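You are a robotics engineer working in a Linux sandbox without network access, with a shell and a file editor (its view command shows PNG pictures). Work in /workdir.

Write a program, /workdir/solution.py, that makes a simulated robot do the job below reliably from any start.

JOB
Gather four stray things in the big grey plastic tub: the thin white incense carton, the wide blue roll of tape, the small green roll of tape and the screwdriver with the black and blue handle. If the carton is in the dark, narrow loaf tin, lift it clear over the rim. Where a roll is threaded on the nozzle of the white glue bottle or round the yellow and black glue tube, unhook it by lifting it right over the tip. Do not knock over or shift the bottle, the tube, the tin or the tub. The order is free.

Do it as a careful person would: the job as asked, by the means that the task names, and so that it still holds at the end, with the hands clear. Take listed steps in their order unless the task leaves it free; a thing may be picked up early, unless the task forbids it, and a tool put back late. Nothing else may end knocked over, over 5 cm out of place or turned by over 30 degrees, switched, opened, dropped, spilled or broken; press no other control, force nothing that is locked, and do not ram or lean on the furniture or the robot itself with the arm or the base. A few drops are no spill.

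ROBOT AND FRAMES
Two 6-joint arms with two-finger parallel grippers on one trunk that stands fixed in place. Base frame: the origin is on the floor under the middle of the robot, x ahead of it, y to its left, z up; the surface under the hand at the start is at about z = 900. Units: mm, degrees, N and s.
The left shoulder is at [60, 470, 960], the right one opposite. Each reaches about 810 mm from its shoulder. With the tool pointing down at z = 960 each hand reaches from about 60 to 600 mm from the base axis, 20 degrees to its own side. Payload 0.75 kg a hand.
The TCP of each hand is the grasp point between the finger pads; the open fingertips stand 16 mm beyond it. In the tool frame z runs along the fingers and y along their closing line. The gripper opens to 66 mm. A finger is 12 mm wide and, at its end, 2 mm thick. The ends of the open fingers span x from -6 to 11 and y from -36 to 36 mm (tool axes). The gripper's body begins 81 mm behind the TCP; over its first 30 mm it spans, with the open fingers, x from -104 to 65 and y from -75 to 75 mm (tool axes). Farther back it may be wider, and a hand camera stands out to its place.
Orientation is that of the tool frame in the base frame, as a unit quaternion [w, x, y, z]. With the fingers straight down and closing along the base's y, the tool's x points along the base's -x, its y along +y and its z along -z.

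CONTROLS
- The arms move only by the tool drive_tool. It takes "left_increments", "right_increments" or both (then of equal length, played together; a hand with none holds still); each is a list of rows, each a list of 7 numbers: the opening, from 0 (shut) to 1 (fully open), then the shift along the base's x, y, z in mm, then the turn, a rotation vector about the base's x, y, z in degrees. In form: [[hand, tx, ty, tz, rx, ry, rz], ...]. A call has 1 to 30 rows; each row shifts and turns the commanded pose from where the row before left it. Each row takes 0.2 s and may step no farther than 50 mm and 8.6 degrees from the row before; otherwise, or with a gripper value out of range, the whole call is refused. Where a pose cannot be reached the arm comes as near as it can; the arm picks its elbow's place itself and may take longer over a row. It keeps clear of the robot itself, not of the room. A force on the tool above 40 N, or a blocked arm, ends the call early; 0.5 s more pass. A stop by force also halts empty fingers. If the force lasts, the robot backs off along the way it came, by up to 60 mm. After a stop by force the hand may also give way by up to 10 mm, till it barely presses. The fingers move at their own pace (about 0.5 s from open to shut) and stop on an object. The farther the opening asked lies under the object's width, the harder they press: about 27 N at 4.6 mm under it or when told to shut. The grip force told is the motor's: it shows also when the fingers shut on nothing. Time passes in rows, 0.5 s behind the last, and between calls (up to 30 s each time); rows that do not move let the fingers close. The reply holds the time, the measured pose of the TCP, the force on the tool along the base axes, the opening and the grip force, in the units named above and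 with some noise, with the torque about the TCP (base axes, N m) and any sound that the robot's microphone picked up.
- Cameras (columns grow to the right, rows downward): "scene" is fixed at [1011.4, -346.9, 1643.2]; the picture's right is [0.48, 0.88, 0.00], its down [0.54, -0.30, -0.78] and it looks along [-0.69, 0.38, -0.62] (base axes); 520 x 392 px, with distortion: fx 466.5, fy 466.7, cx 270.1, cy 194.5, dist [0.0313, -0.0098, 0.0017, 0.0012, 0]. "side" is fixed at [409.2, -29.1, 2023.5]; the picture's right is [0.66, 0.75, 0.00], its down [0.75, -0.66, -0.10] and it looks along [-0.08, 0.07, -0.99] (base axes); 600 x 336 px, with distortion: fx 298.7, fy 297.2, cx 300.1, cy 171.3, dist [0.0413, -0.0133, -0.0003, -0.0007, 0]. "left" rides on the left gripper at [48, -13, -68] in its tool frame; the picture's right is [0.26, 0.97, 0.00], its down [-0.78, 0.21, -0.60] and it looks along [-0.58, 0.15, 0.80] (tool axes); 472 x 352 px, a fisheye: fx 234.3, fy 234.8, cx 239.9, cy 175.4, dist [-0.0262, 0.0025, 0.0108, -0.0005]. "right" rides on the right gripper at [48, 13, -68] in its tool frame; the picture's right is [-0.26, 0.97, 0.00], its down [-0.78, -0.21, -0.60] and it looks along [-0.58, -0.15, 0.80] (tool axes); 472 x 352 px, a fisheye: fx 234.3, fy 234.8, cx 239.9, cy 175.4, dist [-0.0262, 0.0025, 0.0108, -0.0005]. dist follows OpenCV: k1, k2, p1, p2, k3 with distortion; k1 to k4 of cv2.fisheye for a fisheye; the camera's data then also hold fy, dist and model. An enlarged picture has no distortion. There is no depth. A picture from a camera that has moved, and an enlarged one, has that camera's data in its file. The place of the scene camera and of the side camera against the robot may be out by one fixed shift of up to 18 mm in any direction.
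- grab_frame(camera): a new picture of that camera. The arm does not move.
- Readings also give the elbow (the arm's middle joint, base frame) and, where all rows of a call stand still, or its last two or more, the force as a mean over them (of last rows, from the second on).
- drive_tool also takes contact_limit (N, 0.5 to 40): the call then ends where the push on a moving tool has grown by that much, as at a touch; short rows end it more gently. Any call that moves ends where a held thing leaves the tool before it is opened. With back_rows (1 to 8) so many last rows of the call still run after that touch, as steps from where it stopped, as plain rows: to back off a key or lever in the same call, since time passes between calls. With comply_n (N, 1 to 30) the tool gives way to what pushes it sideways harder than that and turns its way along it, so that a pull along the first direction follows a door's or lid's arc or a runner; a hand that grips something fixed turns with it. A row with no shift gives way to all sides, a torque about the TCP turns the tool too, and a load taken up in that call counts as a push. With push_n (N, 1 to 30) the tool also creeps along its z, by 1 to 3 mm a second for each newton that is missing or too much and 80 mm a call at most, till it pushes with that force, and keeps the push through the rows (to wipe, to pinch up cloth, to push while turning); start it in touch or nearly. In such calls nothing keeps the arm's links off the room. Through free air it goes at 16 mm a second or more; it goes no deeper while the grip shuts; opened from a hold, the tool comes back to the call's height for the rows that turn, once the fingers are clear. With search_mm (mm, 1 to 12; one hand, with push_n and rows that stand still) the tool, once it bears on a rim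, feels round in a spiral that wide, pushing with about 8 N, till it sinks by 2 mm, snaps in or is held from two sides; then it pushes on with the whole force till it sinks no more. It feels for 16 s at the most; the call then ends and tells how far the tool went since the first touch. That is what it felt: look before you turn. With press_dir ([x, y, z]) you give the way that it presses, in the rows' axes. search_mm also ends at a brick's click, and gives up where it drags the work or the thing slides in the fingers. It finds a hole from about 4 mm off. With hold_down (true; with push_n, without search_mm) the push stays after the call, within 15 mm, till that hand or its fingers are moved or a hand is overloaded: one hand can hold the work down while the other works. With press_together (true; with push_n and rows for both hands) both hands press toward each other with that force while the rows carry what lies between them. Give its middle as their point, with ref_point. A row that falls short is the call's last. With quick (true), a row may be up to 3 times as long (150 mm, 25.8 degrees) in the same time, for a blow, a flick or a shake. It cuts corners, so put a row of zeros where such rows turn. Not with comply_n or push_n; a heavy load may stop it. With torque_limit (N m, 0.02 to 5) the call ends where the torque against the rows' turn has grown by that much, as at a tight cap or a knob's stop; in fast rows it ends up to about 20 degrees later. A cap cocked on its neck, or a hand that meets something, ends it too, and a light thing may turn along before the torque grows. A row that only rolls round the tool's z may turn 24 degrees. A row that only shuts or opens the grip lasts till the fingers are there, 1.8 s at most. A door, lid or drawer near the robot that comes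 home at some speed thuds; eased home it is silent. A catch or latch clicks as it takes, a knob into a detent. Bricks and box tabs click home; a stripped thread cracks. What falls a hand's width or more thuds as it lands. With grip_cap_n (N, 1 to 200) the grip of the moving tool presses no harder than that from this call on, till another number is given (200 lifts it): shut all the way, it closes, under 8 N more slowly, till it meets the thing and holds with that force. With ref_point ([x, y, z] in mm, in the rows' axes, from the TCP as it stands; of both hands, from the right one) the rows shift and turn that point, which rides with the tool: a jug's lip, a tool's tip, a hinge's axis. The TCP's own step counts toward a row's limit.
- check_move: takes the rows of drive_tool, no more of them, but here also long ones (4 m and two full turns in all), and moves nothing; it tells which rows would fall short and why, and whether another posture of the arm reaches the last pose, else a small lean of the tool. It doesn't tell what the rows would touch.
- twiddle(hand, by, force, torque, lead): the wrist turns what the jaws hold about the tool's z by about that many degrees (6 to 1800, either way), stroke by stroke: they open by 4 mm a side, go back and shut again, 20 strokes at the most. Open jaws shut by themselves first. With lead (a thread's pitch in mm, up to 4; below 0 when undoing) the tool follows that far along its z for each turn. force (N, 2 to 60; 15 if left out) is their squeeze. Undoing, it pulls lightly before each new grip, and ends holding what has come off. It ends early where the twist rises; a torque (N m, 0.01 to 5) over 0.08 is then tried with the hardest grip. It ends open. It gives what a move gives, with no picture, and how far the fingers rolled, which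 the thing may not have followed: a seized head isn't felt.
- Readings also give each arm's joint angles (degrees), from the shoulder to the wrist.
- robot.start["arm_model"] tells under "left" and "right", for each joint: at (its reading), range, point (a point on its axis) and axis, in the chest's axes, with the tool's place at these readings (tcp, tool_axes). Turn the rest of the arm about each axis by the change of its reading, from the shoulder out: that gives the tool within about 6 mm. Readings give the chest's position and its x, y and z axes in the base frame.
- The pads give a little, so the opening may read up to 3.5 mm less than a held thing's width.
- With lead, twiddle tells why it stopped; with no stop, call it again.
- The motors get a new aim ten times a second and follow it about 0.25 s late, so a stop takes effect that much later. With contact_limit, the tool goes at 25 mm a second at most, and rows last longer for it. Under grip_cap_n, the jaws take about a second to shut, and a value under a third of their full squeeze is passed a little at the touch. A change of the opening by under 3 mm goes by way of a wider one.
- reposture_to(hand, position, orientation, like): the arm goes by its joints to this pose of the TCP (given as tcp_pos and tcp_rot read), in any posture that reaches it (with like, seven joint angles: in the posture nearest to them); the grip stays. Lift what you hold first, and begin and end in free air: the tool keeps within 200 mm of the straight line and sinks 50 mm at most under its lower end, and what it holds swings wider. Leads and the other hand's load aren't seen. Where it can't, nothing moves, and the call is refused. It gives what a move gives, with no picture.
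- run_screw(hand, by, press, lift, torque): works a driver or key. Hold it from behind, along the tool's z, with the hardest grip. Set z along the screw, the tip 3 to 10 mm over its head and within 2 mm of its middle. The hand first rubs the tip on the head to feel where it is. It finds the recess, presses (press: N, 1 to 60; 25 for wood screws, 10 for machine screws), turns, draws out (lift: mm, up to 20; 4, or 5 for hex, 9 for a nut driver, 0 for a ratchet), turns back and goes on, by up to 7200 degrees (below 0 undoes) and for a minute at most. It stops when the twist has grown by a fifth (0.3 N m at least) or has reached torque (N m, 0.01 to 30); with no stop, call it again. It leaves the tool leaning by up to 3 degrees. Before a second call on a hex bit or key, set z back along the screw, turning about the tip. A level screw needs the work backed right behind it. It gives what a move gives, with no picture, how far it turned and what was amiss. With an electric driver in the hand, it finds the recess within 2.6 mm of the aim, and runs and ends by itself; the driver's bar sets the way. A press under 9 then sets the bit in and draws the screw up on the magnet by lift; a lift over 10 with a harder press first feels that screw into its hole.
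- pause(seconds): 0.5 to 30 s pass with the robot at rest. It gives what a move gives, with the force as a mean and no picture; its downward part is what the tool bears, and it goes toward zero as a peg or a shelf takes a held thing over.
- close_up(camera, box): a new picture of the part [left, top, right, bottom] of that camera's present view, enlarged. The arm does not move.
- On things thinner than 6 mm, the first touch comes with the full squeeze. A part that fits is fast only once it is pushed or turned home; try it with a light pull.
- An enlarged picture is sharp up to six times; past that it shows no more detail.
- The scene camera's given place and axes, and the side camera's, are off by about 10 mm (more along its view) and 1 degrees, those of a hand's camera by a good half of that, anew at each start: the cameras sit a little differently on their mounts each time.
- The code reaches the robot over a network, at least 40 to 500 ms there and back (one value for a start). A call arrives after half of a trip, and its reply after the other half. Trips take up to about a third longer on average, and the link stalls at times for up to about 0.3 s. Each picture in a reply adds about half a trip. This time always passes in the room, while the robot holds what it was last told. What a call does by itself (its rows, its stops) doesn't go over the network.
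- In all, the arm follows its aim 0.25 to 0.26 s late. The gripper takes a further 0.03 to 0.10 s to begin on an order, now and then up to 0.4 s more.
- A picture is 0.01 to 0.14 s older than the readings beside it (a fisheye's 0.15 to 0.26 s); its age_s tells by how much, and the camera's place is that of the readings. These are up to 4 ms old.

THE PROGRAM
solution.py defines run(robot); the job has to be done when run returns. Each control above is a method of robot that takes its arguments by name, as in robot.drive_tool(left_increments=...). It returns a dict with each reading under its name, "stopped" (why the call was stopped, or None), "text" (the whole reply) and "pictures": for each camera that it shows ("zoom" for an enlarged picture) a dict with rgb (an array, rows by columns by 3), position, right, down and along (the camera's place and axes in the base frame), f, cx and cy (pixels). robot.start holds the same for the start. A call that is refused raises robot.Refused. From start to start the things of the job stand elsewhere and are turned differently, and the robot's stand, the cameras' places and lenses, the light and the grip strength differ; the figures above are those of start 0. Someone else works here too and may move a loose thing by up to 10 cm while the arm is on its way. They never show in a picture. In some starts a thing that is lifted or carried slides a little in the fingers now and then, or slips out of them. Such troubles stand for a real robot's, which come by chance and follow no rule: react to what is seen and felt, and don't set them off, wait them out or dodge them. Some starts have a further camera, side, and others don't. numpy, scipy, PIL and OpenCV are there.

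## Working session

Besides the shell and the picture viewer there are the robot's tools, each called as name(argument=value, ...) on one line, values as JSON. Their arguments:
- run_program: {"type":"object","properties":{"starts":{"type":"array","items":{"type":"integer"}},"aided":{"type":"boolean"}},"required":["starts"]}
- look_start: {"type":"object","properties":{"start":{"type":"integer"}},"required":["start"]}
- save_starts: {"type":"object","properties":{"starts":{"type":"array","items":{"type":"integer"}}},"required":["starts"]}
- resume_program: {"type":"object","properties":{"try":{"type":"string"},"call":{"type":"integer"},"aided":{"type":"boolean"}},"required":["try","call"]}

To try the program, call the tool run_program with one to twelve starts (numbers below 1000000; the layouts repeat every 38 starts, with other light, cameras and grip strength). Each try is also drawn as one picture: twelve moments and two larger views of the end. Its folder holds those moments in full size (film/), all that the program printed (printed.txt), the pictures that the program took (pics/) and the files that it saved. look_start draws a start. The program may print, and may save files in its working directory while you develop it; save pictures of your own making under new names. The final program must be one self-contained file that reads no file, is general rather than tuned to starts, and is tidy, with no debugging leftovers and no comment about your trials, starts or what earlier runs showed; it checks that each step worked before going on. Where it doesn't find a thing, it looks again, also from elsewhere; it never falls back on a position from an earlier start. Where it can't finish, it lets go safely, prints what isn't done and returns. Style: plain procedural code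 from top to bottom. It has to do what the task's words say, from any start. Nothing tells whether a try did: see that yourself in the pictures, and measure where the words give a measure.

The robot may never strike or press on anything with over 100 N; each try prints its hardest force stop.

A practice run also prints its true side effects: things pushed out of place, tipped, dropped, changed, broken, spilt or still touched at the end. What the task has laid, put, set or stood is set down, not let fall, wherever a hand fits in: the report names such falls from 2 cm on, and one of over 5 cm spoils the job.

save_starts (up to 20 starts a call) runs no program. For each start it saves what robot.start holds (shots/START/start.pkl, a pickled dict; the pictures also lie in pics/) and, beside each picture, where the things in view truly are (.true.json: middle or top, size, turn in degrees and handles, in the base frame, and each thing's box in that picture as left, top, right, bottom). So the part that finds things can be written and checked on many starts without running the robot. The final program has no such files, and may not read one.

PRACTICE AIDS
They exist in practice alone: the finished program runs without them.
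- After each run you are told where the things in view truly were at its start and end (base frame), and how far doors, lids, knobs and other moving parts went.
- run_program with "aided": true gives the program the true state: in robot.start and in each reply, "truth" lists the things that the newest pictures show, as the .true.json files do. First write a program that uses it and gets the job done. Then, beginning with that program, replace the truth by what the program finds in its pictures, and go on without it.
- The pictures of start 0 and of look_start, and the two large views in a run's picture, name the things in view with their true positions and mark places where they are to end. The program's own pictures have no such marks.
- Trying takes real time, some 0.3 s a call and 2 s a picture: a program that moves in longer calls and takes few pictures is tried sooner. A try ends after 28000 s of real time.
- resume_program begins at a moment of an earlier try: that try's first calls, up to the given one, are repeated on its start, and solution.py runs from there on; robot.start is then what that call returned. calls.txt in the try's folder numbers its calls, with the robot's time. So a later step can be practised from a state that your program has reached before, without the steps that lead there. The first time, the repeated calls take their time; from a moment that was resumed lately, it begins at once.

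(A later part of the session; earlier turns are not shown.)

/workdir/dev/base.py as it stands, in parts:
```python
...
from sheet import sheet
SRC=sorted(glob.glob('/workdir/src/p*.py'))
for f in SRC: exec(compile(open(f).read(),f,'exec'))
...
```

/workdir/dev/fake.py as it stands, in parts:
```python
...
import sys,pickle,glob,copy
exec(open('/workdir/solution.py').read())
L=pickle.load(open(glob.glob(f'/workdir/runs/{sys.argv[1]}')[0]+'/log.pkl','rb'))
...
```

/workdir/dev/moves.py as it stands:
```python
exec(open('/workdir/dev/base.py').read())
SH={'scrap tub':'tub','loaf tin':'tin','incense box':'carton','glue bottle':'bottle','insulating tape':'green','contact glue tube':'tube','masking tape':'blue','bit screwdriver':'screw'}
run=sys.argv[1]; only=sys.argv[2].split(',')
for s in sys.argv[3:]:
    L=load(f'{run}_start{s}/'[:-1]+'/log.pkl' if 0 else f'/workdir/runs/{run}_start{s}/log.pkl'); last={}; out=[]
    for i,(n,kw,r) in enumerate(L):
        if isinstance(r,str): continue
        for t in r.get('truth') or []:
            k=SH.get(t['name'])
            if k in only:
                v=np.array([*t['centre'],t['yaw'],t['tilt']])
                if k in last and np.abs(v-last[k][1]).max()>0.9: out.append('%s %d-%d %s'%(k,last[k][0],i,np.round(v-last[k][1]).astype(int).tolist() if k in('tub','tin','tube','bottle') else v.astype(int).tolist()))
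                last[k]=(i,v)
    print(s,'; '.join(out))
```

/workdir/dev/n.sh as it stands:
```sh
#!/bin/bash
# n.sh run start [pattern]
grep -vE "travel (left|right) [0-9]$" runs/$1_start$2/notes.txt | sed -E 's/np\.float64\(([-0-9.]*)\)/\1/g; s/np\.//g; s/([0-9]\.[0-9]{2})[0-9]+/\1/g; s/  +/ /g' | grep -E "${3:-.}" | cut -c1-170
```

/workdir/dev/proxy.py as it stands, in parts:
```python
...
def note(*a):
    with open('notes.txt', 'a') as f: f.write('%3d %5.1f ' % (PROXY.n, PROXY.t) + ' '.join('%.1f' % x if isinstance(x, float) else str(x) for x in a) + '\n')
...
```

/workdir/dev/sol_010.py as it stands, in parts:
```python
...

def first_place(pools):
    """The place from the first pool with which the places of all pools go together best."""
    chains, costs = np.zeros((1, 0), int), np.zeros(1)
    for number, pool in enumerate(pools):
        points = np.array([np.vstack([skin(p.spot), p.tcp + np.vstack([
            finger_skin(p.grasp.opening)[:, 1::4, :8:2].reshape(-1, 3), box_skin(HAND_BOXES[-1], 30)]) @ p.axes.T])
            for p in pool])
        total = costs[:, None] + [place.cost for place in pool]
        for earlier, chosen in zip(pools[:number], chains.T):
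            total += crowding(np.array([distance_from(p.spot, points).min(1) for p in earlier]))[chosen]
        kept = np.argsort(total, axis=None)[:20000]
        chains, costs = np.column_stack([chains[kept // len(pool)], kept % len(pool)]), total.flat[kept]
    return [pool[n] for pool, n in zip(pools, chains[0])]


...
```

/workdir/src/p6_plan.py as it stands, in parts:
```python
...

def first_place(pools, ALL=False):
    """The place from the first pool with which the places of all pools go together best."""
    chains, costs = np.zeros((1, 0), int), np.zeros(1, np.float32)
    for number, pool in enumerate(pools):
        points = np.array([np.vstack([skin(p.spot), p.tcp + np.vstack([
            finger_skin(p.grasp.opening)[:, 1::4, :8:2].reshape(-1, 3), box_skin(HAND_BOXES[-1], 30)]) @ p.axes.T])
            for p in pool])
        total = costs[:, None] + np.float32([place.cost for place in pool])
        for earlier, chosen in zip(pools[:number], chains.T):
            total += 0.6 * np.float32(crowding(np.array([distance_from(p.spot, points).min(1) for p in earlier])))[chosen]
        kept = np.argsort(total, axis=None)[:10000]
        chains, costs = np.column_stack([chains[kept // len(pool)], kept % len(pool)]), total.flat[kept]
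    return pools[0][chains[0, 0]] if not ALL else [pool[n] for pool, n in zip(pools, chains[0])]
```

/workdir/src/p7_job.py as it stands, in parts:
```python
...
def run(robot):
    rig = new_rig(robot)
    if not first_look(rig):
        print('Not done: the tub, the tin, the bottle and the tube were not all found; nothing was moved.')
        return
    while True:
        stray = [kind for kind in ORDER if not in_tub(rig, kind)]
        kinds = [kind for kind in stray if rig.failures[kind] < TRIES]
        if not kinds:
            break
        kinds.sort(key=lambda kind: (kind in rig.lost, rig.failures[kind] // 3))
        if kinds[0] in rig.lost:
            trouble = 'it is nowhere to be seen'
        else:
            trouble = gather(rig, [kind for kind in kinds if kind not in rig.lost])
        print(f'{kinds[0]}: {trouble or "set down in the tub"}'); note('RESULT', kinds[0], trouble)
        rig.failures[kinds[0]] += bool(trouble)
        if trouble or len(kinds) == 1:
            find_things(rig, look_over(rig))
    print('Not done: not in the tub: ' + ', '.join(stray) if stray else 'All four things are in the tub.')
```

resume_program(try="017_start41", call=499, aided=true)

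```text
start 41: the program ran to its end; ended at 989 s after 128 calls; force stops 0; side effects: none; picture: runs/018_start41/film.png
truly, at the start (base frame, mm): incense box middle [349.0, 195.0, 911.0], turned -90.0 degrees; scrap tub middle [380.0, -50.0, 945.0], turned -90.0 degrees; insulating tape middle [459.0, -341.0, 1030.0], turned -124.0 degrees; masking tape middle [340.0, -307.0, 912.0], turned -90.0 degrees; bit screwdriver middle [572.0, 403.0, 914.0], turned 108.0 degrees; contact glue tube middle [330.0, -290.0, 975.0], turned -90.0 degrees; glue bottle middle [459.0, -341.0, 987.0], turned -124.0 degrees; loaf tin middle [365.0, 195.0, 935.0], turned 0.0 degrees; flat bit middle [547.0, -403.0, 903.0], turned -50.0 degrees; support batten middle [555.0, -630.0, 922.0], turned -90.0 degrees; red lead plug middle [623.0, 158.0, 943.0], turned -90.0 degrees; black lead plug middle [623.0, 182.0, 943.0], turned -90.0 degrees
truly, at the end (base frame, mm): incense box middle [388.0, 50.0, 917.0], turned -2.0 degrees; scrap tub middle [379.0, -49.0, 945.0], turned -90.0 degrees; insulating tape middle [417.0, -120.0, 913.0], turned -84.0 degrees; masking tape middle [335.0, -29.0, 916.0], turned -95.0 degrees; bit screwdriver middle [462.0, -70.0, 919.0], turned 35.0 degrees; contact glue tube middle [306.0, -301.0, 975.0], turned -92.0 degrees; glue bottle middle [461.0, -342.0, 987.0], turned -121.0 degrees; loaf tin middle [365.0, 195.0, 935.0], turned 0.0 degrees; flat bit middle [547.0, -403.0, 903.0], turned -50.0 degrees; support batten middle [555.0, -630.0, 922.0], turned -90.0 degrees; small heating element middle [655.0, 565.0, 934.0], turned 80.0 degrees
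truly, parts that move: driver trigger slides from 0 (shut) to 8 (open) mm: -0 at the start, -0 to -0 on the way, -0 at the end; driver chuck turns from 0 (shut) to 360 (open) degrees: -0 at the start, -0 to -0 on the way, 0 at the end; meter dial turns from 0 (shut) to 165 (open) degrees: 0 at the start, 0 to 0 on the way, 0 at the end; top tool drawer slides from 0 (shut) to 420 (open) mm: 0 at the start, 0 to 0 on the way, 0 at the end; second tool drawer slides from 0 (shut) to 420 (open) mm: 0 at the start, 0 to 0 on the way, 0 at the end; direction switch slides from -4 (shut) to 4 (open) mm: -0 at the start, -0 to -0 on the way, -0 at the end
carton: set down in the tub
All four things are in the tub.
```

resume_program(try="017_start48", call=314, aided=true)

```text
start 48: the program ran to its end; ended at 947 s after 155 calls; force stops 0; side effects: none; picture: runs/019_start48/film.png
truly, at the start (base frame, mm): incense box middle [399.0, 195.0, 911.0], turned -90.0 degrees; scrap tub middle [430.0, -50.0, 945.0], turned -90.0 degrees; insulating tape middle [513.0, -296.0, 1030.0], turned -178.0 degrees; masking tape middle [390.0, -307.0, 912.0], turned -90.0 degrees; bit screwdriver middle [622.0, 403.0, 914.0], turned 108.0 degrees; contact glue tube middle [380.0, -290.0, 975.0], turned -90.0 degrees; glue bottle middle [513.0, -296.0, 987.0], turned -179.0 degrees; loaf tin middle [415.0, 195.0, 935.0], turned 0.0 degrees
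truly, at the end (base frame, mm): incense box middle [446.0, -4.0, 911.0], turned -162.0 degrees; scrap tub middle [430.0, -49.0, 945.0], turned -90.0 degrees; insulating tape middle [413.0, -113.0, 913.0], turned 109.0 degrees; masking tape middle [497.0, -120.0, 960.0], turned 60.0 degrees; bit screwdriver middle [365.0, -50.0, 918.0], turned -16.0 degrees; contact glue tube middle [370.0, -298.0, 975.0], turned -87.0 degrees; glue bottle middle [513.0, -296.0, 987.0], turned -179.0 degrees; loaf tin middle [415.0, 195.0, 935.0], turned 0.0 degrees; support batten middle [605.0, -630.0, 922.0], turned -90.0 degrees
truly, parts that move: direction switch slides from -4 (shut) to 4 (open) mm: -0 at the start, -0 to -0 on the way, -0 at the end; driver chuck turns from 0 (shut) to 360 (open) degrees: -0 at the start, -0 to -0 on the way, -0 at the end; meter dial turns from 0 (shut) to 165 (open) degrees: 0 at the start, 0 to 0 on the way, 0 at the end; top tool drawer slides from 0 (shut) to 420 (open) mm: 0 at the start, 0 to 0 on the way, 0 at the end; second tool drawer slides from 0 (shut) to 420 (open) mm: 0 at the start, 0 to 0 on the way, 0 at the end; driver trigger slides from 0 (shut) to 8 (open) mm: -0 at the start, -0 to -0 on the way, -0 at the end
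blue roll: set down in the tub
green roll: set down in the tub
All four things are in the tub.
```

resume_program(try="017_start42", call=481, aided=true)

```text
start 42: the program ran to its end; ended at 1657 s after 436 calls; force stops 0; side effects: none; picture: runs/020_start42/film.png
truly, at the start (base frame, mm): incense box middle [349.0, 145.0, 911.0], turned -90.0 degrees; scrap tub middle [380.0, -100.0, 945.0], turned -90.0 degrees; insulating tape middle [437.0, -318.0, 1030.0], turned 80.0 degrees; masking tape middle [340.0, -357.0, 912.0], turned -90.0 degrees; bit screwdriver middle [572.0, 353.0, 914.0], turned 108.0 degrees; contact glue tube middle [330.0, -340.0, 975.0], turned -90.0 degrees; glue bottle middle [437.0, -318.0, 987.0], turned 79.0 degrees; loaf tin middle [365.0, 145.0, 935.0], turned 0.0 degrees; 13 amp fuse middle [527.0, -212.0, 903.0], turned -10.0 degrees; small heating element middle [655.0, 515.0, 934.0], turned 80.0 degrees
truly, at the end (base frame, mm): incense box middle [378.0, -55.0, 911.0], turned 89.0 degrees; scrap tub middle [381.0, -103.0, 945.0], turned -91.0 degrees; insulating tape middle [408.0, -185.0, 936.0], turned 2.0 degrees; masking tape middle [408.0, -169.0, 916.0], turned -132.0 degrees; bit screwdriver middle [500.0, 125.0, 915.0], turned -164.0 degrees; contact glue tube middle [326.0, -341.0, 975.0], turned -61.0 degrees; glue bottle middle [437.0, -317.0, 987.0], turned 78.0 degrees; loaf tin middle [365.0, 145.0, 935.0], turned 0.0 degrees; flat bit middle [547.0, -453.0, 903.0], turned -50.0 degrees; support batten middle [555.0, -680.0, 922.0], turned -90.0 degrees; small heating element middle [655.0, 515.0, 934.0], turned 80.0 degrees
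truly, parts that move: direction switch slides from -4 (shut) to 4 (open) mm: -0 at the start, -0 to -0 on the way, -0 at the end; driver trigger slides from 0 (shut) to 8 (open) mm: -0 at the start, -0 to -0 on the way, -0 at the end; driver chuck turns from 0 (shut) to 360 (open) degrees: -0 at the start, -0 to -0 on the way, -0 at the end; battery release button turns from 0 (shut) to 14 (open) degrees: -0 at the start, -0 to -0 on the way, -0 at the end; meter dial turns from 0 (shut) to 165 (open) degrees: 0 at the start, 0 to 0 on the way, 0 at the end; top tool drawer slides from 0 (shut) to 420 (open) mm: 0 at the start, 0 to 0 on the way, 0 at the end
carton: set down in the tub
screwdriver: it is nowhere to be seen
screwdriver: it is nowhere to be seen
screwdriver: it is nowhere to be seen
screwdriver: it is nowhere to be seen
screwdriver: it is nowhere to be seen
Not done: not in the tub: screwdriver
```

resume_program(try="017_start51", call=589, aided=true)

```text
start 51: the program ran to its end; ended at 1115 s after 153 calls; force stops 0; side effects: sealant tube tipped; sealant tube was pushed out of place; picture: runs/021_start51/film.png
truly, at the start (base frame, mm): incense box middle [399.0, 145.0, 911.0], turned -90.0 degrees; scrap tub middle [430.0, -100.0, 945.0], turned -90.0 degrees; insulating tape middle [503.0, -415.0, 1030.0], turned -85.0 degrees; masking tape middle [390.0, -357.0, 912.0], turned -90.0 degrees; bit screwdriver middle [622.0, 353.0, 914.0], turned 108.0 degrees; contact glue tube middle [380.0, -340.0, 975.0], turned -90.0 degrees; glue bottle middle [503.0, -415.0, 987.0], turned -85.0 degrees; loaf tin middle [415.0, 145.0, 935.0], turned 0.0 degrees; 13 amp fuse middle [577.0, -212.0, 903.0], turned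 -10.0 degrees
truly, at the end (base frame, mm): incense box middle [472.0, -68.0, 911.0], turned -138.0 degrees; scrap tub middle [430.0, -99.0, 945.0], turned -90.0 degrees; insulating tape middle [358.0, -8.0, 913.0], turned 22.0 degrees; masking tape middle [458.0, -171.0, 916.0], turned 114.0 degrees; bit screwdriver middle [682.0, 245.0, 923.0], turned 22.0 degrees; contact glue tube middle [325.0, -430.0, 910.0], turned -28.0 degrees; glue bottle middle [503.0, -416.0, 987.0], turned -85.0 degrees; loaf tin middle [415.0, 145.0, 935.0], turned 0.0 degrees; flat bit middle [597.0, -453.0, 903.0], turned -50.0 degrees
truly, parts that move: driver trigger slides from 0 (shut) to 8 (open) mm: -0 at the start, -0 to -0 on the way, -0 at the end; driver chuck turns from 0 (shut) to 360 (open) degrees: -0 at the start, -0 to -0 on the way, -0 at the end; meter dial turns from 0 (shut) to 165 (open) degrees: 0 at the start, 0 to 0 on the way, 0 at the end; top tool drawer slides from 0 (shut) to 420 (open) mm: 0 at the start, 0 to 0 on the way, 0 at the end; second tool drawer slides from 0 (shut) to 420 (open) mm: 0 at the start, 0 to 0 on the way, 0 at the end; direction switch slides from -4 (shut) to 4 (open) mm: -0 at the start, -0 to -0 on the way, -0 at the end
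Not done: the tub, the tin, the bottle and the tube were not all found; nothing was moved.
```

```bash
cd /workdir; ls runs | tail -5; python dev/moves.py 020 tub,carton 42 | cut -c1-1200; dev/n.sh 020 42 | sed -E "s/'tub'.*'tube': '[0-9.]*', //" | head -22; dev/n.sh 019 48 "plan|in hand|at |look|RESULT" | head -12; dev/n.sh 018 41 "plan|in hand|at |look|RESULT"
```

```text
017_start51
018_start41
019_start48
020_start42
021_start51
42 carton 163-164 [379, 118, 959, -180, 125]; carton 165-166 [378, 105, 1064, 180, 125]; carton 166-167 [378, 104, 1072, 180, 125]; carton 168-169 [379, -54, 1031, 88, 84]; carton 170-171 [378, -54, 1015, 88, 85]; carton 171-172 [378, -53, 997, 88, 86]; carton 172-173 [378, -53, 974, 89, 87]; carton 173-174 [379, -53, 959, 89, 88]; carton 174-175 [377, -52, 938, 89, 89]; carton 175-176 [377, -52, 916, 89, 89]; carton 176-177 [378, -55, 911, 89, 90]; tub 176-177 [1, -4, 0, -1, 0]
 52 955.2 found {'tub': '0.67', 'tin': '0.48', 'bottle': '0.44', 'blue roll': '0.83', 'carton': '0.85', 'green roll': '0.54'} {'tube', 'screwdriver'} [array([ 409.4, -160
 52 955.2 found {'tub': '0.63', 'tin': '0.46', 'bottle': '0.45', 'blue roll': '0.80', 'carton': '0.86', 'green roll': '0.60'} {'tube', 'screwdriver'} [array([ 409.4, -160
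103 1047.8 found {'tub': '0.65', 'tin': '0.52', 'bottle': '0.44', 'blue roll': '0.78', 'carton': '0.86', 'green roll': '0.67', 'tube': '0.59'} {'screwdriver'} [array([ 40
103 1047.8 found {'tub': '0.64', 'tin': '0.51', 'bottle': '0.44', 'blue roll': '0.77', 'carton': '0.86', 'green roll': '0.67', 'tube': '0.59'} {'screwdriver'} [array([ 40
154 1140.4 found {'tub': '0.67', 'tin': '0.53', 'bottle': '0.44', 'blue roll': '0.79', 'carton': '0.86', 'green roll': '0.66', 'tube': '0.52'} {'screwdriver'} [array([ 40
154 1140.4 found {'tub': '0.65', 'tin': '0.51', 'bottle': '0.45', 'blue roll': '0.77', 'carton': '0.86', 'green roll': '0.67', 'tube': '0.52'} {'screwdriver'} [array([ 40
154 1140.4 plan carton ('left', 10, 0, -1.0, -0.0, False) [382. -48.5 911. ] 15.9
155 1171.3 travel left 0 -33
157 1175.5 look carton [0.3 1.1 0.3] score 0.94
159 1178.4 look carton [-0.1 1.5 -0.1] score 0.96
164 1186.7 at grasp [-1.2 -0.5 0.3]
166 1188.0 in hand carton [-0.5 -0. -0.5] [-0.5 -0.2 0.5] score 0.69 24.6
169 1196.4 in hand carton [0.2 0.3 0.6] [-1.2 -0.8 -0.3] score 0.45 24.6
169 1196.4 travel left 2 -5
171 1202.9 in hand carton [ 0.1 -0. 0.2] [-0.1 0.2 0.2] score 0.24 24.6
172 1204.7 lowered [-1.9 -0.3 -4.2]
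173 1206.4 lowered [-0.7 -0.1 -1.3]
174 1208.0 lowered [-0.7 0.4 -3.8]
175 1209.5 lowered [0.6 0.1 2. ]
176 1211.6 lowered [-0.8 0.9 -0.7]
177 1213.8 lowered [-1.4 0.2 -1.4]
177 1213.8 at place [-1.4 0.2 -3.4]
 52 727.3 plan blue roll ('right', -10, 0, 0.0, 0.0, False) [ 491.5 -122. 960. ] 15.8
 55 761.2 look blue roll [ 0.5 0.6 -1.2] score 0.97
 57 764.7 look blue roll [ 0. 0.2 -1. ] score 0.97
 59 769.7 at grasp [ 0.9 -0.1 0. ]
 61 771.2 in hand blue roll [ 0.5 -0.2 -0.5] [0.3 0.7 0. ] score 0.96 24.7
 64 780.4 in hand blue roll [ 0.2 -0.4 -0.9] [ 0.5 -1.7 0.1] score 0.96 24.7
 67 791.9 in hand blue roll [ 1.1 -0.4 -0.4] [0.7 2.1 0.1] score 0.96 24.7
 73 803.8 at place [ 0. -1. -2.5]
 76 807.9 look blue roll [ 1.7 3.4 -0.7] score 0.92
 78 815.1 RESULT blue roll None
 78 815.1 plan green roll ('right', 10, 0, 0.0, 0.0, False) [ 410.5 -113. 913.5] 13.3
 81 822.3 look green roll [ 0.9 0.6 -0.7] score 0.79
 52 863.9 plan carton ('left', 0, 7, 0.0, 0.0, False) [395.3 47.4 917. ] 8.1
 55 898.0 look carton [ 1.9 -1.2 0.2] score 0.89
 57 900.6 look carton [-1.1 1. -0.2] score 0.87
 60 905.6 at grasp [ 0.3 1.1 -0.3]
 62 906.8 in hand carton [ 0.8 -0.4 -0.8] [-2.1 -1.1 0.1] score 0.71 12.8
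 64 913.5 in hand carton [ 0.6 -0.3 -0.5] [-1.9 -1.4 0.3] score 0.48 12.8
 66 916.3 in hand carton [-0.8 -0.6 -2.8] [-2. -6.5 0.5] score 0.37 12.8
 73 927.2 at place [ 0.1 -0.5 0.4]
 76 930.9 look carton [2.4 1.6 0.4] score 0.83
 78 937.0 RESULT carton None
```

```bash
cd /workdir && python - <<'E'
def edit(f,*pairs):
    s=open(f).read()
    for a,b in pairs:
        assert s.count(a)==1,(f,a,s.count(a)); s=s.replace(a,b)
    open(f,'w').write(s)
edit('src/p7_job.py',("""in the tub"}'); note('RESULT', kinds[0], trouble)""","""in the tub"}')
        note('RESULT', kinds[0], trouble)"""))
edit('src/p6_plan.py',("def first_place(pools, ALL=False):","def first_place(pools):"),
("return pools[0][chains[0, 0]] if not ALL else [pool[n] for pool, n in zip(pools, chains[0])]","return pools[0][chains[0, 0]]"))
E
cat > dev/build.sh <<'E'
#!/bin/bash
# build.sh debug|clean
cd /workdir
if [ "$1" = debug ]; then cat src/p*.py dev/proxy.py > solution.py
else python - <<'P'
import glob,re
s=''.join(open(f).read() for f in sorted(glob.glob('src/p*.py')))
s=re.sub(r'(?m)^ *note\(.*\n','',s).rstrip()+'\n'
assert 'note(' not in s
open('solution.py','w').write(s)
P
fi
python -c "import ast;ast.parse(open('/workdir/solution.py').read())"; wc -l solution.py
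E
chmod +x dev/build.sh; dev/build.sh clean; awk 'length>115 {print FILENAME": "FNR": "length}' solution.py | wc -l; awk 'length>115 {print FNR": "$0}' solution.py; python -m pyflakes solution.py 2>&1 | head
```

```text
1377 solution.py
13
418:         goals = {hand: posture(hand, *np.multiply(entry, flip)) for hand, entry in zip(SIDE, pair) if hand in hands}
554:         here, at_rim = [rounded_box(*np.moveaxis((p - box.centre) @ box.axes[:, :2], -1, 0), WALLS[box.kind][1], 14)
666:     shift = offsets[5:-5][peak] + np.clip((before - after) / np.minimum(before + after - 2 * top, -1e-6), -2, 2) / 4
688:         return Record(kind=guess.kind, centre=guess.centre + frame @ x[:3], axes=turn_by(frame @ x[3:6]) @ guess.axes)
701:     close, shown = [np.vstack([np.zeros((1, 2))] + [getattr(e, part) for e in edges]) for part in ('close', 'shown')]
831:         return extruded(np.hypot(v, w) - np.interp(u, *HANDLE.T), np.maximum(HANDLE[0, 0] - u, u - SCREWDRIVER_TIP))
1055:             body = (body[body[:, 2] + centres[0, 2] < max(TOP['tub'] + 10, body[:, 2].min() + centres[0, 2] + 1)]) @ tub.axes
1056:             walls = np.array(WALLS['tub'][1]) / 2 - 6 - np.maximum(steps + body.max(0), -steps - body.min(0))[:, :2]
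1068:         if key not in places and tries[key] < 25 and in_range(joints_for(grasp.hand, centres[cell] + offset, axes)):
1088:             total += 0.6 * np.float32(crowding(np.array([distance_from(p.spot, points).min(1) for p in earlier])))[chosen]
1178:     if np.linalg.norm(load.centre - before.centre) > 6 or np.linalg.norm(turn_between(before.axes, load.axes)) > 10:
1192:     return rig.reply[grasp.hand + '_gripper_width'] > grasp.width / 3 and 'left the tool' not in str(rig.reply['stopped'])
1291:     if not follow(rig, hand, np.array([joints_for(hand, point, axes) for point in way]), SLOW) and holding(rig, grasp):
python3.13: No module named pyflakes
```

```bash
cd /workdir && dev/build.sh debug && cp solution.py dev/sol_022.py; df -h /workdir | tail -1; du -sh runs
```

```text
1415 solution.py
/dev/vda        252G   11G   71G  13% /
8.2G	runs
```

run_program(starts=[52,55,56,59,60,63,64,66], aided=true)

```text
start 52: the program ran to its end; ended at 373 s after 205 calls; force stops 0; side effects: none; picture: runs/022_start52/film.png
truly, at the start (base frame, mm): incense box middle [399.0, 195.0, 911.0], turned -90.0 degrees; scrap tub middle [430.0, -50.0, 945.0], turned -90.0 degrees; insulating tape middle [509.0, -249.0, 1030.0], turned -174.0 degrees; masking tape middle [390.0, -307.0, 912.0], turned -90.0 degrees; bit screwdriver middle [622.0, 403.0, 914.0], turned 108.0 degrees; contact glue tube middle [380.0, -290.0, 975.0], turned -90.0 degrees; glue bottle middle [509.0, -249.0, 987.0], turned -174.0 degrees; loaf tin middle [415.0, 195.0, 935.0], turned 0.0 degrees; flat bit middle [597.0, -403.0, 903.0], turned -50.0 degrees; support batten middle [605.0, -630.0, 922.0], turned -90.0 degrees
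truly, at the end (base frame, mm): incense box middle [405.0, 25.0, 911.0], turned -54.0 degrees; scrap tub middle [430.0, -50.0, 945.0], turned -90.0 degrees; insulating tape middle [483.0, -9.0, 913.0], turned -150.0 degrees; masking tape middle [475.0, -114.0, 916.0], turned 128.0 degrees; bit screwdriver middle [374.0, -91.0, 918.0], turned -18.0 degrees; contact glue tube middle [380.0, -290.0, 975.0], turned -90.0 degrees; glue bottle middle [509.0, -249.0, 987.0], turned -174.0 degrees; loaf tin middle [415.0, 195.0, 935.0], turned 0.0 degrees; flat bit middle [597.0, -403.0, 903.0], turned -50.0 degrees; support batten middle [605.0, -630.0, 922.0], turned -90.0 degrees
truly, parts that move: driver trigger slides from 0 (shut) to 8 (open) mm: -0 at the start, -0 to -0 on the way, -0 at the end; direction switch slides from -4 (shut) to 4 (open) mm: -0 at the start, -0 to -0 on the way, -0 at the end; driver chuck turns from 0 (shut) to 360 (open) degrees: -0 at the start, -0 to -0 on the way, -0 at the end; meter dial turns from 0 (shut) to 165 (open) degrees: 0 at the start, 0 to 0 on the way, 0 at the end; top tool drawer slides from 0 (shut) to 420 (open) mm: 0 at the start, 0 to 0 on the way, 0 at the end
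blue roll: set down in the tub
screwdriver: set down in the tub
carton: set down in the tub
green roll: set down in the tub
All four things are in the tub.

start 55: the program ran to its end; ended at 499 s after 275 calls; force stops 0; side effects: none; picture: runs/022_start55/film.png
truly, at the start (base frame, mm): incense box middle [349.0, 195.0, 911.0], turned -90.0 degrees; scrap tub middle [353.0, -80.0, 945.0], turned 86.0 degrees; insulating tape middle [458.0, -298.0, 1030.0], turned 143.0 degrees; masking tape middle [340.0, -307.0, 912.0], turned -90.0 degrees; bit screwdriver middle [572.0, 403.0, 914.0], turned 108.0 degrees; contact glue tube middle [330.0, -290.0, 975.0], turned -90.0 degrees; glue bottle middle [458.0, -298.0, 987.0], turned 143.0 degrees; loaf tin middle [365.0, 195.0, 935.0], turned 0.0 degrees; 13 amp fuse middle [527.0, -162.0, 903.0], turned -10.0 degrees; small heating element middle [655.0, 565.0, 934.0], turned 80.0 degrees
truly, at the end (base frame, mm): incense box middle [342.0, 13.0, 911.0], turned 73.0 degrees; scrap tub middle [353.0, -80.0, 945.0], turned 86.0 degrees; insulating tape middle [313.0, -40.0, 913.0], turned -21.0 degrees; masking tape middle [308.0, -148.0, 916.0], turned -4.0 degrees; bit screwdriver middle [407.0, -118.0, 918.0], turned 24.0 degrees; contact glue tube middle [330.0, -290.0, 975.0], turned -90.0 degrees; glue bottle middle [458.0, -298.0, 987.0], turned 143.0 degrees; loaf tin middle [365.0, 195.0, 935.0], turned 0.0 degrees; flat bit middle [547.0, -403.0, 903.0], turned -50.0 degrees; support batten middle [555.0, -630.0, 922.0], turned -90.0 degrees; small heating element middle [655.0, 565.0, 934.0], turned 80.0 degrees; impact driver middle [740.0, 384.0, 1039.0], turned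 -67.0 degrees
truly, parts that move: driver trigger slides from 0 (shut) to 8 (open) mm: -0 at the start, -0 to -0 on the way, -0 at the end; driver chuck turns from 0 (shut) to 360 (open) degrees: -0 at the start, -0 to -0 on the way, -0 at the end; direction switch slides from -4 (shut) to 4 (open) mm: -0 at the start, -0 to -0 on the way, -0 at the end; meter dial turns from 0 (shut) to 165 (open) degrees: 0 at the start, 0 to 0 on the way, 0 at the end
blue roll: set down in the tub
screwdriver: set down in the tub
carton: it is not where it was
carton: set down in the tub
green roll: set down in the tub
All four things are in the tub.

start 56: the program ran to its end; ended at 410 s after 212 calls; force stops 0; side effects: none; picture: runs/022_start56/film.png
truly, at the start (base frame, mm): incense box middle [432.0, 249.0, 911.0], turned -87.0 degrees; scrap tub middle [480.0, 0.0, 945.0], turned -90.0 degrees; insulating tape middle [568.0, -237.0, 1030.0], turned -74.0 degrees; masking tape middle [440.0, -257.0, 912.0], turned -90.0 degrees; bit screwdriver middle [672.0, 453.0, 914.0], turned 108.0 degrees; contact glue tube middle [430.0, -240.0, 975.0], turned -90.0 degrees; glue bottle middle [568.0, -237.0, 987.0], turned -75.0 degrees; loaf tin middle [448.0, 250.0, 935.0], turned 3.0 degrees; support batten middle [655.0, -580.0, 922.0], turned -90.0 degrees
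truly, at the end (base frame, mm): incense box middle [503.0, 17.0, 911.0], turned -101.0 degrees; scrap tub middle [480.0, 0.0, 945.0], turned -90.0 degrees; insulating tape middle [429.0, -27.0, 913.0], turned 33.0 degrees; masking tape middle [534.0, -72.0, 916.0], turned 144.0 degrees; bit screwdriver middle [506.0, 94.0, 919.0], turned 112.0 degrees; contact glue tube middle [430.0, -240.0, 975.0], turned -90.0 degrees; glue bottle middle [568.0, -237.0, 987.0], turned -75.0 degrees; loaf tin middle [448.0, 250.0, 935.0], turned 3.0 degrees
truly, parts that move: driver trigger slides from 0 (shut) to 8 (open) mm: -0 at the start, -0 to -0 on the way, -0 at the end; direction switch slides from -4 (shut) to 4 (open) mm: -0 at the start, -0 to -0 on the way, -0 at the end; meter dial turns from 0 (shut) to 165 (open) degrees: 0 at the start, 0 to 0 on the way, 0 at the end; driver chuck turns from 0 (shut) to 360 (open) degrees: -0 at the start, -0 to -0 on the way, -0 at the end; top tool drawer slides from 0 (shut) to 420 (open) mm: 0 at the start, 0 to 0 on the way, 0 at the end; second tool drawer slides from 0 (shut) to 420 (open) mm: 0 at the start, 0 to 0 on the way, 0 at the end
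blue roll: set down in the tub
screwdriver: set down in the tub
carton: set down in the tub
green roll: set down in the tub
All four things are in the tub.

start 59: the program ran to its end; ended at 413 s after 208 calls; force stops 0; side effects: none; picture: runs/022_start59/film.png
truly, at the start (base frame, mm): incense box middle [349.0, 145.0, 911.0], turned -90.0 degrees; scrap tub middle [380.0, -100.0, 945.0], turned -90.0 degrees; insulating tape middle [437.0, -344.0, 1030.0], turned 92.0 degrees; masking tape middle [340.0, -357.0, 912.0], turned -90.0 degrees; bit screwdriver middle [572.0, 353.0, 914.0], turned 108.0 degrees; contact glue tube middle [330.0, -340.0, 975.0], turned -90.0 degrees; glue bottle middle [437.0, -344.0, 987.0], turned 92.0 degrees; loaf tin middle [365.0, 145.0, 935.0], turned 0.0 degrees; 13 amp fuse middle [527.0, -212.0, 903.0], turned -10.0 degrees; small heating element middle [655.0, 515.0, 934.0], turned 80.0 degrees
truly, at the end (base frame, mm): incense box middle [324.0, -75.0, 911.0], turned 150.0 degrees; scrap tub middle [380.0, -100.0, 945.0], turned -90.0 degrees; insulating tape middle [427.0, 0.0, 913.0], turned 136.0 degrees; masking tape middle [363.0, -169.0, 916.0], turned 29.0 degrees; bit screwdriver middle [437.0, -116.0, 918.0], turned 28.0 degrees; contact glue tube middle [330.0, -340.0, 975.0], turned -90.0 degrees; glue bottle middle [437.0, -344.0, 987.0], turned 92.0 degrees; loaf tin middle [365.0, 145.0, 935.0], turned 0.0 degrees; flat bit middle [547.0, -453.0, 903.0], turned -50.0 degrees; support batten middle [555.0, -680.0, 922.0], turned -90.0 degrees; small heating element middle [655.0, 515.0, 934.0], turned 80.0 degrees; 13 amp fuse middle [527.0, -212.0, 903.0], turned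 -10.0 degrees
truly, parts that move: direction switch slides from -4 (shut) to 4 (open) mm: -0 at the start, -0 to -0 on the way, -0 at the end; driver trigger slides from 0 (shut) to 8 (open) mm: -0 at the start, -0 to -0 on the way, -0 at the end; driver chuck turns from 0 (shut) to 360 (open) degrees: -0 at the start, -0 to -0 on the way, -0 at the end; meter dial turns from 0 (shut) to 165 (open) degrees: 0 at the start, 0 to 0 on the way, 0 at the end; top tool drawer slides from 0 (shut) to 420 (open) mm: 0 at the start, 0 to 0 on the way, 0 at the end; battery release button turns from 0 (shut) to 14 (open) degrees: -0 at the start, -0 to -0 on the way, -0 at the end
blue roll: set down in the tub
screwdriver: set down in the tub
carton: set down in the tub
green roll: set down in the tub
All four things are in the tub.

start 60: the program ran to its end; ended at 345 s after 208 calls; force stops 0; side effects: none; picture: runs/022_start60/film.png
truly, at the start (base frame, mm): incense box middle [349.0, 145.0, 911.0], turned -90.0 degrees; scrap tub middle [380.0, -100.0, 945.0], turned -90.0 degrees; insulating tape middle [452.0, -424.0, 1030.0], turned -141.0 degrees; masking tape middle [340.0, -357.0, 912.0], turned -90.0 degrees; bit screwdriver middle [572.0, 353.0, 914.0], turned 108.0 degrees; contact glue tube middle [330.0, -340.0, 975.0], turned -90.0 degrees; glue bottle middle [452.0, -424.0, 987.0], turned -141.0 degrees; loaf tin middle [365.0, 145.0, 935.0], turned 0.0 degrees; 13 amp fuse middle [527.0, -212.0, 903.0], turned -10.0 degrees; small heating element middle [655.0, 515.0, 934.0], turned 80.0 degrees
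truly, at the end (base frame, mm): incense box middle [361.0, -64.0, 911.0], turned -150.0 degrees; scrap tub middle [380.0, -100.0, 945.0], turned -90.0 degrees; insulating tape middle [409.0, -11.0, 913.0], turned -83.0 degrees; masking tape middle [336.0, -163.0, 916.0], turned 42.0 degrees; bit screwdriver middle [436.0, -136.0, 919.0], turned 17.0 degrees; contact glue tube middle [330.0, -340.0, 975.0], turned -90.0 degrees; glue bottle middle [452.0, -424.0, 987.0], turned -141.0 degrees; loaf tin middle [365.0, 145.0, 935.0], turned 0.0 degrees; flat bit middle [547.0, -453.0, 903.0], turned -50.0 degrees; support batten middle [555.0, -680.0, 922.0], turned -90.0 degrees; small heating element middle [655.0, 515.0, 934.0], turned 80.0 degrees; 13 amp fuse middle [527.0, -212.0, 903.0], turned -10.0 degrees
truly, parts that move: driver trigger slides from 0 (shut) to 8 (open) mm: -0 at the start, -0 to -0 on the way, -0 at the end; driver chuck turns from 0 (shut) to 360 (open) degrees: -0 at the start, -0 to -0 on the way, -0 at the end; direction switch slides from -4 (shut) to 4 (open) mm: -0 at the start, -0 to -0 on the way, -0 at the end; meter dial turns from 0 (shut) to 165 (open) degrees: 0 at the start, 0 to 0 on the way, 0 at the end; top tool drawer slides from 0 (shut) to 420 (open) mm: 0 at the start, 0 to 0 on the way, 0 at the end; battery release button turns from 0 (shut) to 14 (open) degrees: -0 at the start, -0 to -0 on the way, -0 at the end
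blue roll: set down in the tub
screwdriver: set down in the tub
carton: set down in the tub
green roll: set down in the tub
All four things are in the tub.

start 63: the program ran to its end; ended at 446 s after 213 calls; force stops 0; side effects: none; picture: runs/022_start63/film.png
truly, at the start (base frame, mm): incense box middle [429.0, 196.0, 911.0], turned -84.0 degrees; scrap tub middle [480.0, -50.0, 945.0], turned -90.0 degrees; insulating tape middle [550.0, -270.0, 1030.0], turned 99.0 degrees; masking tape middle [440.0, -307.0, 912.0], turned -90.0 degrees; bit screwdriver middle [672.0, 403.0, 914.0], turned 108.0 degrees; contact glue tube middle [430.0, -290.0, 975.0], turned -90.0 degrees; glue bottle middle [550.0, -270.0, 987.0], turned 99.0 degrees; loaf tin middle [445.0, 198.0, 935.0], turned 6.0 degrees
truly, at the end (base frame, mm): incense box middle [433.0, -37.0, 911.0], turned 163.0 degrees; scrap tub middle [480.0, -50.0, 945.0], turned -90.0 degrees; insulating tape middle [462.0, -148.0, 913.0], turned -2.0 degrees; masking tape middle [535.0, 20.0, 916.0], turned 177.0 degrees; bit screwdriver middle [520.0, -109.0, 918.0], turned 54.0 degrees; contact glue tube middle [430.0, -290.0, 975.0], turned -90.0 degrees; glue bottle middle [550.0, -270.0, 987.0], turned 99.0 degrees; loaf tin middle [445.0, 198.0, 935.0], turned 6.0 degrees
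truly, parts that move: direction switch slides from -4 (shut) to 4 (open) mm: -0 at the start, -0 to -0 on the way, -0 at the end; driver trigger slides from 0 (shut) to 8 (open) mm: -0 at the start, -0 to -0 on the way, -0 at the end; meter dial turns from 0 (shut) to 165 (open) degrees: 0 at the start, 0 to 0 on the way, 0 at the end; top tool drawer slides from 0 (shut) to 420 (open) mm: 0 at the start, 0 to 0 on the way, 0 at the end
blue roll: set down in the tub
screwdriver: set down in the tub
carton: set down in the tub
green roll: set down in the tub
All four things are in the tub.

start 64: the program ran to its end; ended at 553 s after 269 calls; force stops 0; side effects: none; picture: runs/022_start64/film.png
truly, at the start (base frame, mm): incense box middle [399.0, 145.0, 911.0], turned -90.0 degrees; scrap tub middle [430.0, -100.0, 945.0], turned -90.0 degrees; insulating tape middle [513.0, -387.0, 1030.0], turned 110.0 degrees; masking tape middle [390.0, -357.0, 912.0], turned -90.0 degrees; bit screwdriver middle [622.0, 353.0, 914.0], turned 108.0 degrees; contact glue tube middle [380.0, -340.0, 975.0], turned -90.0 degrees; glue bottle middle [513.0, -387.0, 987.0], turned 110.0 degrees; loaf tin middle [415.0, 145.0, 935.0], turned 0.0 degrees; 13 amp fuse middle [577.0, -212.0, 903.0], turned -10.0 degrees
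truly, at the end (base frame, mm): incense box middle [424.0, -75.0, 911.0], turned -149.0 degrees; scrap tub middle [430.0, -100.0, 945.0], turned -90.0 degrees; insulating tape middle [462.0, -10.0, 913.0], turned -175.0 degrees; masking tape middle [387.0, -164.0, 916.0], turned 165.0 degrees; bit screwdriver middle [489.0, -135.0, 918.0], turned 16.0 degrees; contact glue tube middle [380.0, -339.0, 975.0], turned -90.0 degrees; glue bottle middle [513.0, -387.0, 987.0], turned 110.0 degrees; loaf tin middle [415.0, 145.0, 935.0], turned 0.0 degrees; support batten middle [605.0, -680.0, 922.0], turned -90.0 degrees
truly, parts that move: driver trigger slides from 0 (shut) to 8 (open) mm: -0 at the start, -0 to -0 on the way, -0 at the end; driver chuck turns from 0 (shut) to 360 (open) degrees: -0 at the start, -0 to -0 on the way, -0 at the end; direction switch slides from -4 (shut) to 4 (open) mm: -0 at the start, -0 to -0 on the way, -0 at the end; meter dial turns from 0 (shut) to 165 (open) degrees: 0 at the start, 0 to 0 on the way, 0 at the end; top tool drawer slides from 0 (shut) to 420 (open) mm: 0 at the start, 0 to 0 on the way, 0 at the end; second tool drawer slides from 0 (shut) to 420 (open) mm: 0 at the start, 0 to 0 on the way, 0 at the end
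blue roll: it is not where it was
blue roll: set down in the tub
screwdriver: set down in the tub
carton: set down in the tub
green roll: set down in the tub
All four things are in the tub.

start 66: the program ran to its end; ended at 523 s after 273 calls; force stops 0; side effects: none; picture: runs/022_start66/film.png
truly, at the start (base frame, mm): incense box middle [399.0, 245.0, 911.0], turned -90.0 degrees; scrap tub middle [401.0, 6.0, 945.0], turned -86.0 degrees; insulating tape middle [508.0, -254.0, 1030.0], turned 141.0 degrees; masking tape middle [390.0, -257.0, 912.0], turned -90.0 degrees; bit screwdriver middle [622.0, 453.0, 914.0], turned 108.0 degrees; contact glue tube middle [380.0, -240.0, 975.0], turned -90.0 degrees; glue bottle middle [508.0, -254.0, 987.0], turned 141.0 degrees; loaf tin middle [415.0, 245.0, 935.0], turned 0.0 degrees; support batten middle [605.0, -580.0, 922.0], turned -90.0 degrees
truly, at the end (base frame, mm): incense box middle [435.0, 52.0, 911.0], turned -133.0 degrees; scrap tub middle [401.0, 6.0, 945.0], turned -86.0 degrees; insulating tape middle [457.0, 105.0, 913.0], turned 169.0 degrees; masking tape middle [401.0, -66.0, 916.0], turned -150.0 degrees; bit screwdriver middle [334.0, 8.0, 918.0], turned -15.0 degrees; contact glue tube middle [380.0, -240.0, 975.0], turned -90.0 degrees; glue bottle middle [508.0, -254.0, 987.0], turned 141.0 degrees; loaf tin middle [415.0, 245.0, 935.0], turned 0.0 degrees; support batten middle [605.0, -580.0, 922.0], turned -90.0 degrees
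truly, parts that move: driver trigger slides from 0 (shut) to 8 (open) mm: -0 at the start, -0 to -0 on the way, -0 at the end; direction switch slides from -4 (shut) to 4 (open) mm: -0 at the start, -0 to -0 on the way, -0 at the end; driver chuck turns from 0 (shut) to 360 (open) degrees: -0 at the start, -0 to -0 on the way, -0 at the end; meter dial turns from 0 (shut) to 165 (open) degrees: 0 at the start, 0 to 0 on the way, 0 at the end; spare battery release button turns from 0 (shut) to 14 (open) degrees: -0 at the start, -0 to -0 on the way, -0 at the end; top tool drawer slides from 0 (shut) to 420 (open) mm: 0 at the start, 0 to 0 on the way, 0 at the end; second tool drawer slides from 0 (shut) to 420 (open) mm: 0 at the start, 0 to 0 on the way, 0 at the end; battery release button turns from 0 (shut) to 14 (open) degrees: -0 at the start, -0 to -0 on the way, -0 at the end
blue roll: it is not where it was
blue roll: set down in the tub
screwdriver: set down in the tub
carton: set down in the tub
green roll: set down in the tub
All four things are in the tub.
```

```bash
cd /workdir; python dev/moves.py 022 tub,tin,tube 52 55 56 59 60 63 64 66; for s in 52 55 56 59 60 63 64 66; do echo -n "$s "; dev/n.sh 022 $s "STOPPED|REFUSED|OUT OF|real" | tr '\n' '|'; echo; done; cp -r src /tmp/src_022; sed -n '/^def holds/,$p' src/p6_plan.py | head -5
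```

```text
52 
55 
56 
59 
60 
63 
64 tube 120-121 [0, 1, 0, 0, 0]
66 
52 206 372.5 real 870 s, cpu 120 s, 279 MB|
55 276 499.2 real 1037 s, cpu 142 s, 279 MB|
56 213 410.1 real 835 s, cpu 85 s, 278 MB|
59 209 412.8 real 842 s, cpu 86 s, 279 MB|
60 209 345.1 real 807 s, cpu 120 s, 280 MB|
63 214 445.7 real 905 s, cpu 85 s, 280 MB|
64 270 553.3 real 1121 s, cpu 150 s, 279 MB|
66 274 523.1 real 1058 s, cpu 120 s, 279 MB|
def holds(rig, thing):
    """Ways to hold a thing.

    Each gives the point, the heading of the fingers' plane and its lean, the width there,
    the opening to come with, and the way from the point to the thing's middle once it is held.
```

```bash
cd /workdir && ls && ls src dev && cat dev/build.sh && wc -l src/* solution.py
```

```text
cache
dev
pics
runs
shots
solution.py
src
start0
view
dev:
ba.py
ba2.py
base.py
build.sh
fake.py
fault.py
kin0.py
l0.py
lib0.py
mkcache.py
moves.py
n.sh
proxy.py
replay.py
sheet.py
show.py
sol_010.py
sol_011.py
sol_012.py
sol_013.py
sol_014.py
sol_016.py
sol_017.py
sol_018.py
sol_022.py
t_cal.py
t_cal2.py
t_design.py
t_feas.py
t_find.py
t_hand.py
t_lag.py
t_look.py
t_odd.py
t_plan.py
t_rect.py
t_rect2.py
t_rect3.py
t_ring.py
t_sag.py
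t_surv.py
t_tip.py
t_wall.py
table.py
x1.py
x2.py

src:
p0_head.py
p1_kin.py
p2_move.py
p3_cam.py
p4_survey.py
p5_find.py
p6_plan.py
p7_job.py
#!/bin/bash
# build.sh debug|clean
cd /workdir
if [ "$1" = debug ]; then cat src/p*.py dev/proxy.py > solution.py
else python - <<'P'
import glob,re
s=''.join(open(f).read() for f in sorted(glob.glob('src/p*.py')))
s=re.sub(r'(?m)^ *note\(.*\n','',s).rstrip()+'\n'
assert 'note(' not in s
open('solution.py','w').write(s)
P
fi
python -c "import ast;ast.parse(open('/workdir/solution.py').read())"; wc -l solution.py
    19 src/p0_head.py
    87 src/p1_kin.py
    96 src/p2_move.py
   159 src/p3_cam.py
    84 src/p4_survey.py
   320 src/p5_find.py
   328 src/p6_plan.py
   294 src/p7_job.py
  1415 solution.py
  2802 total
```

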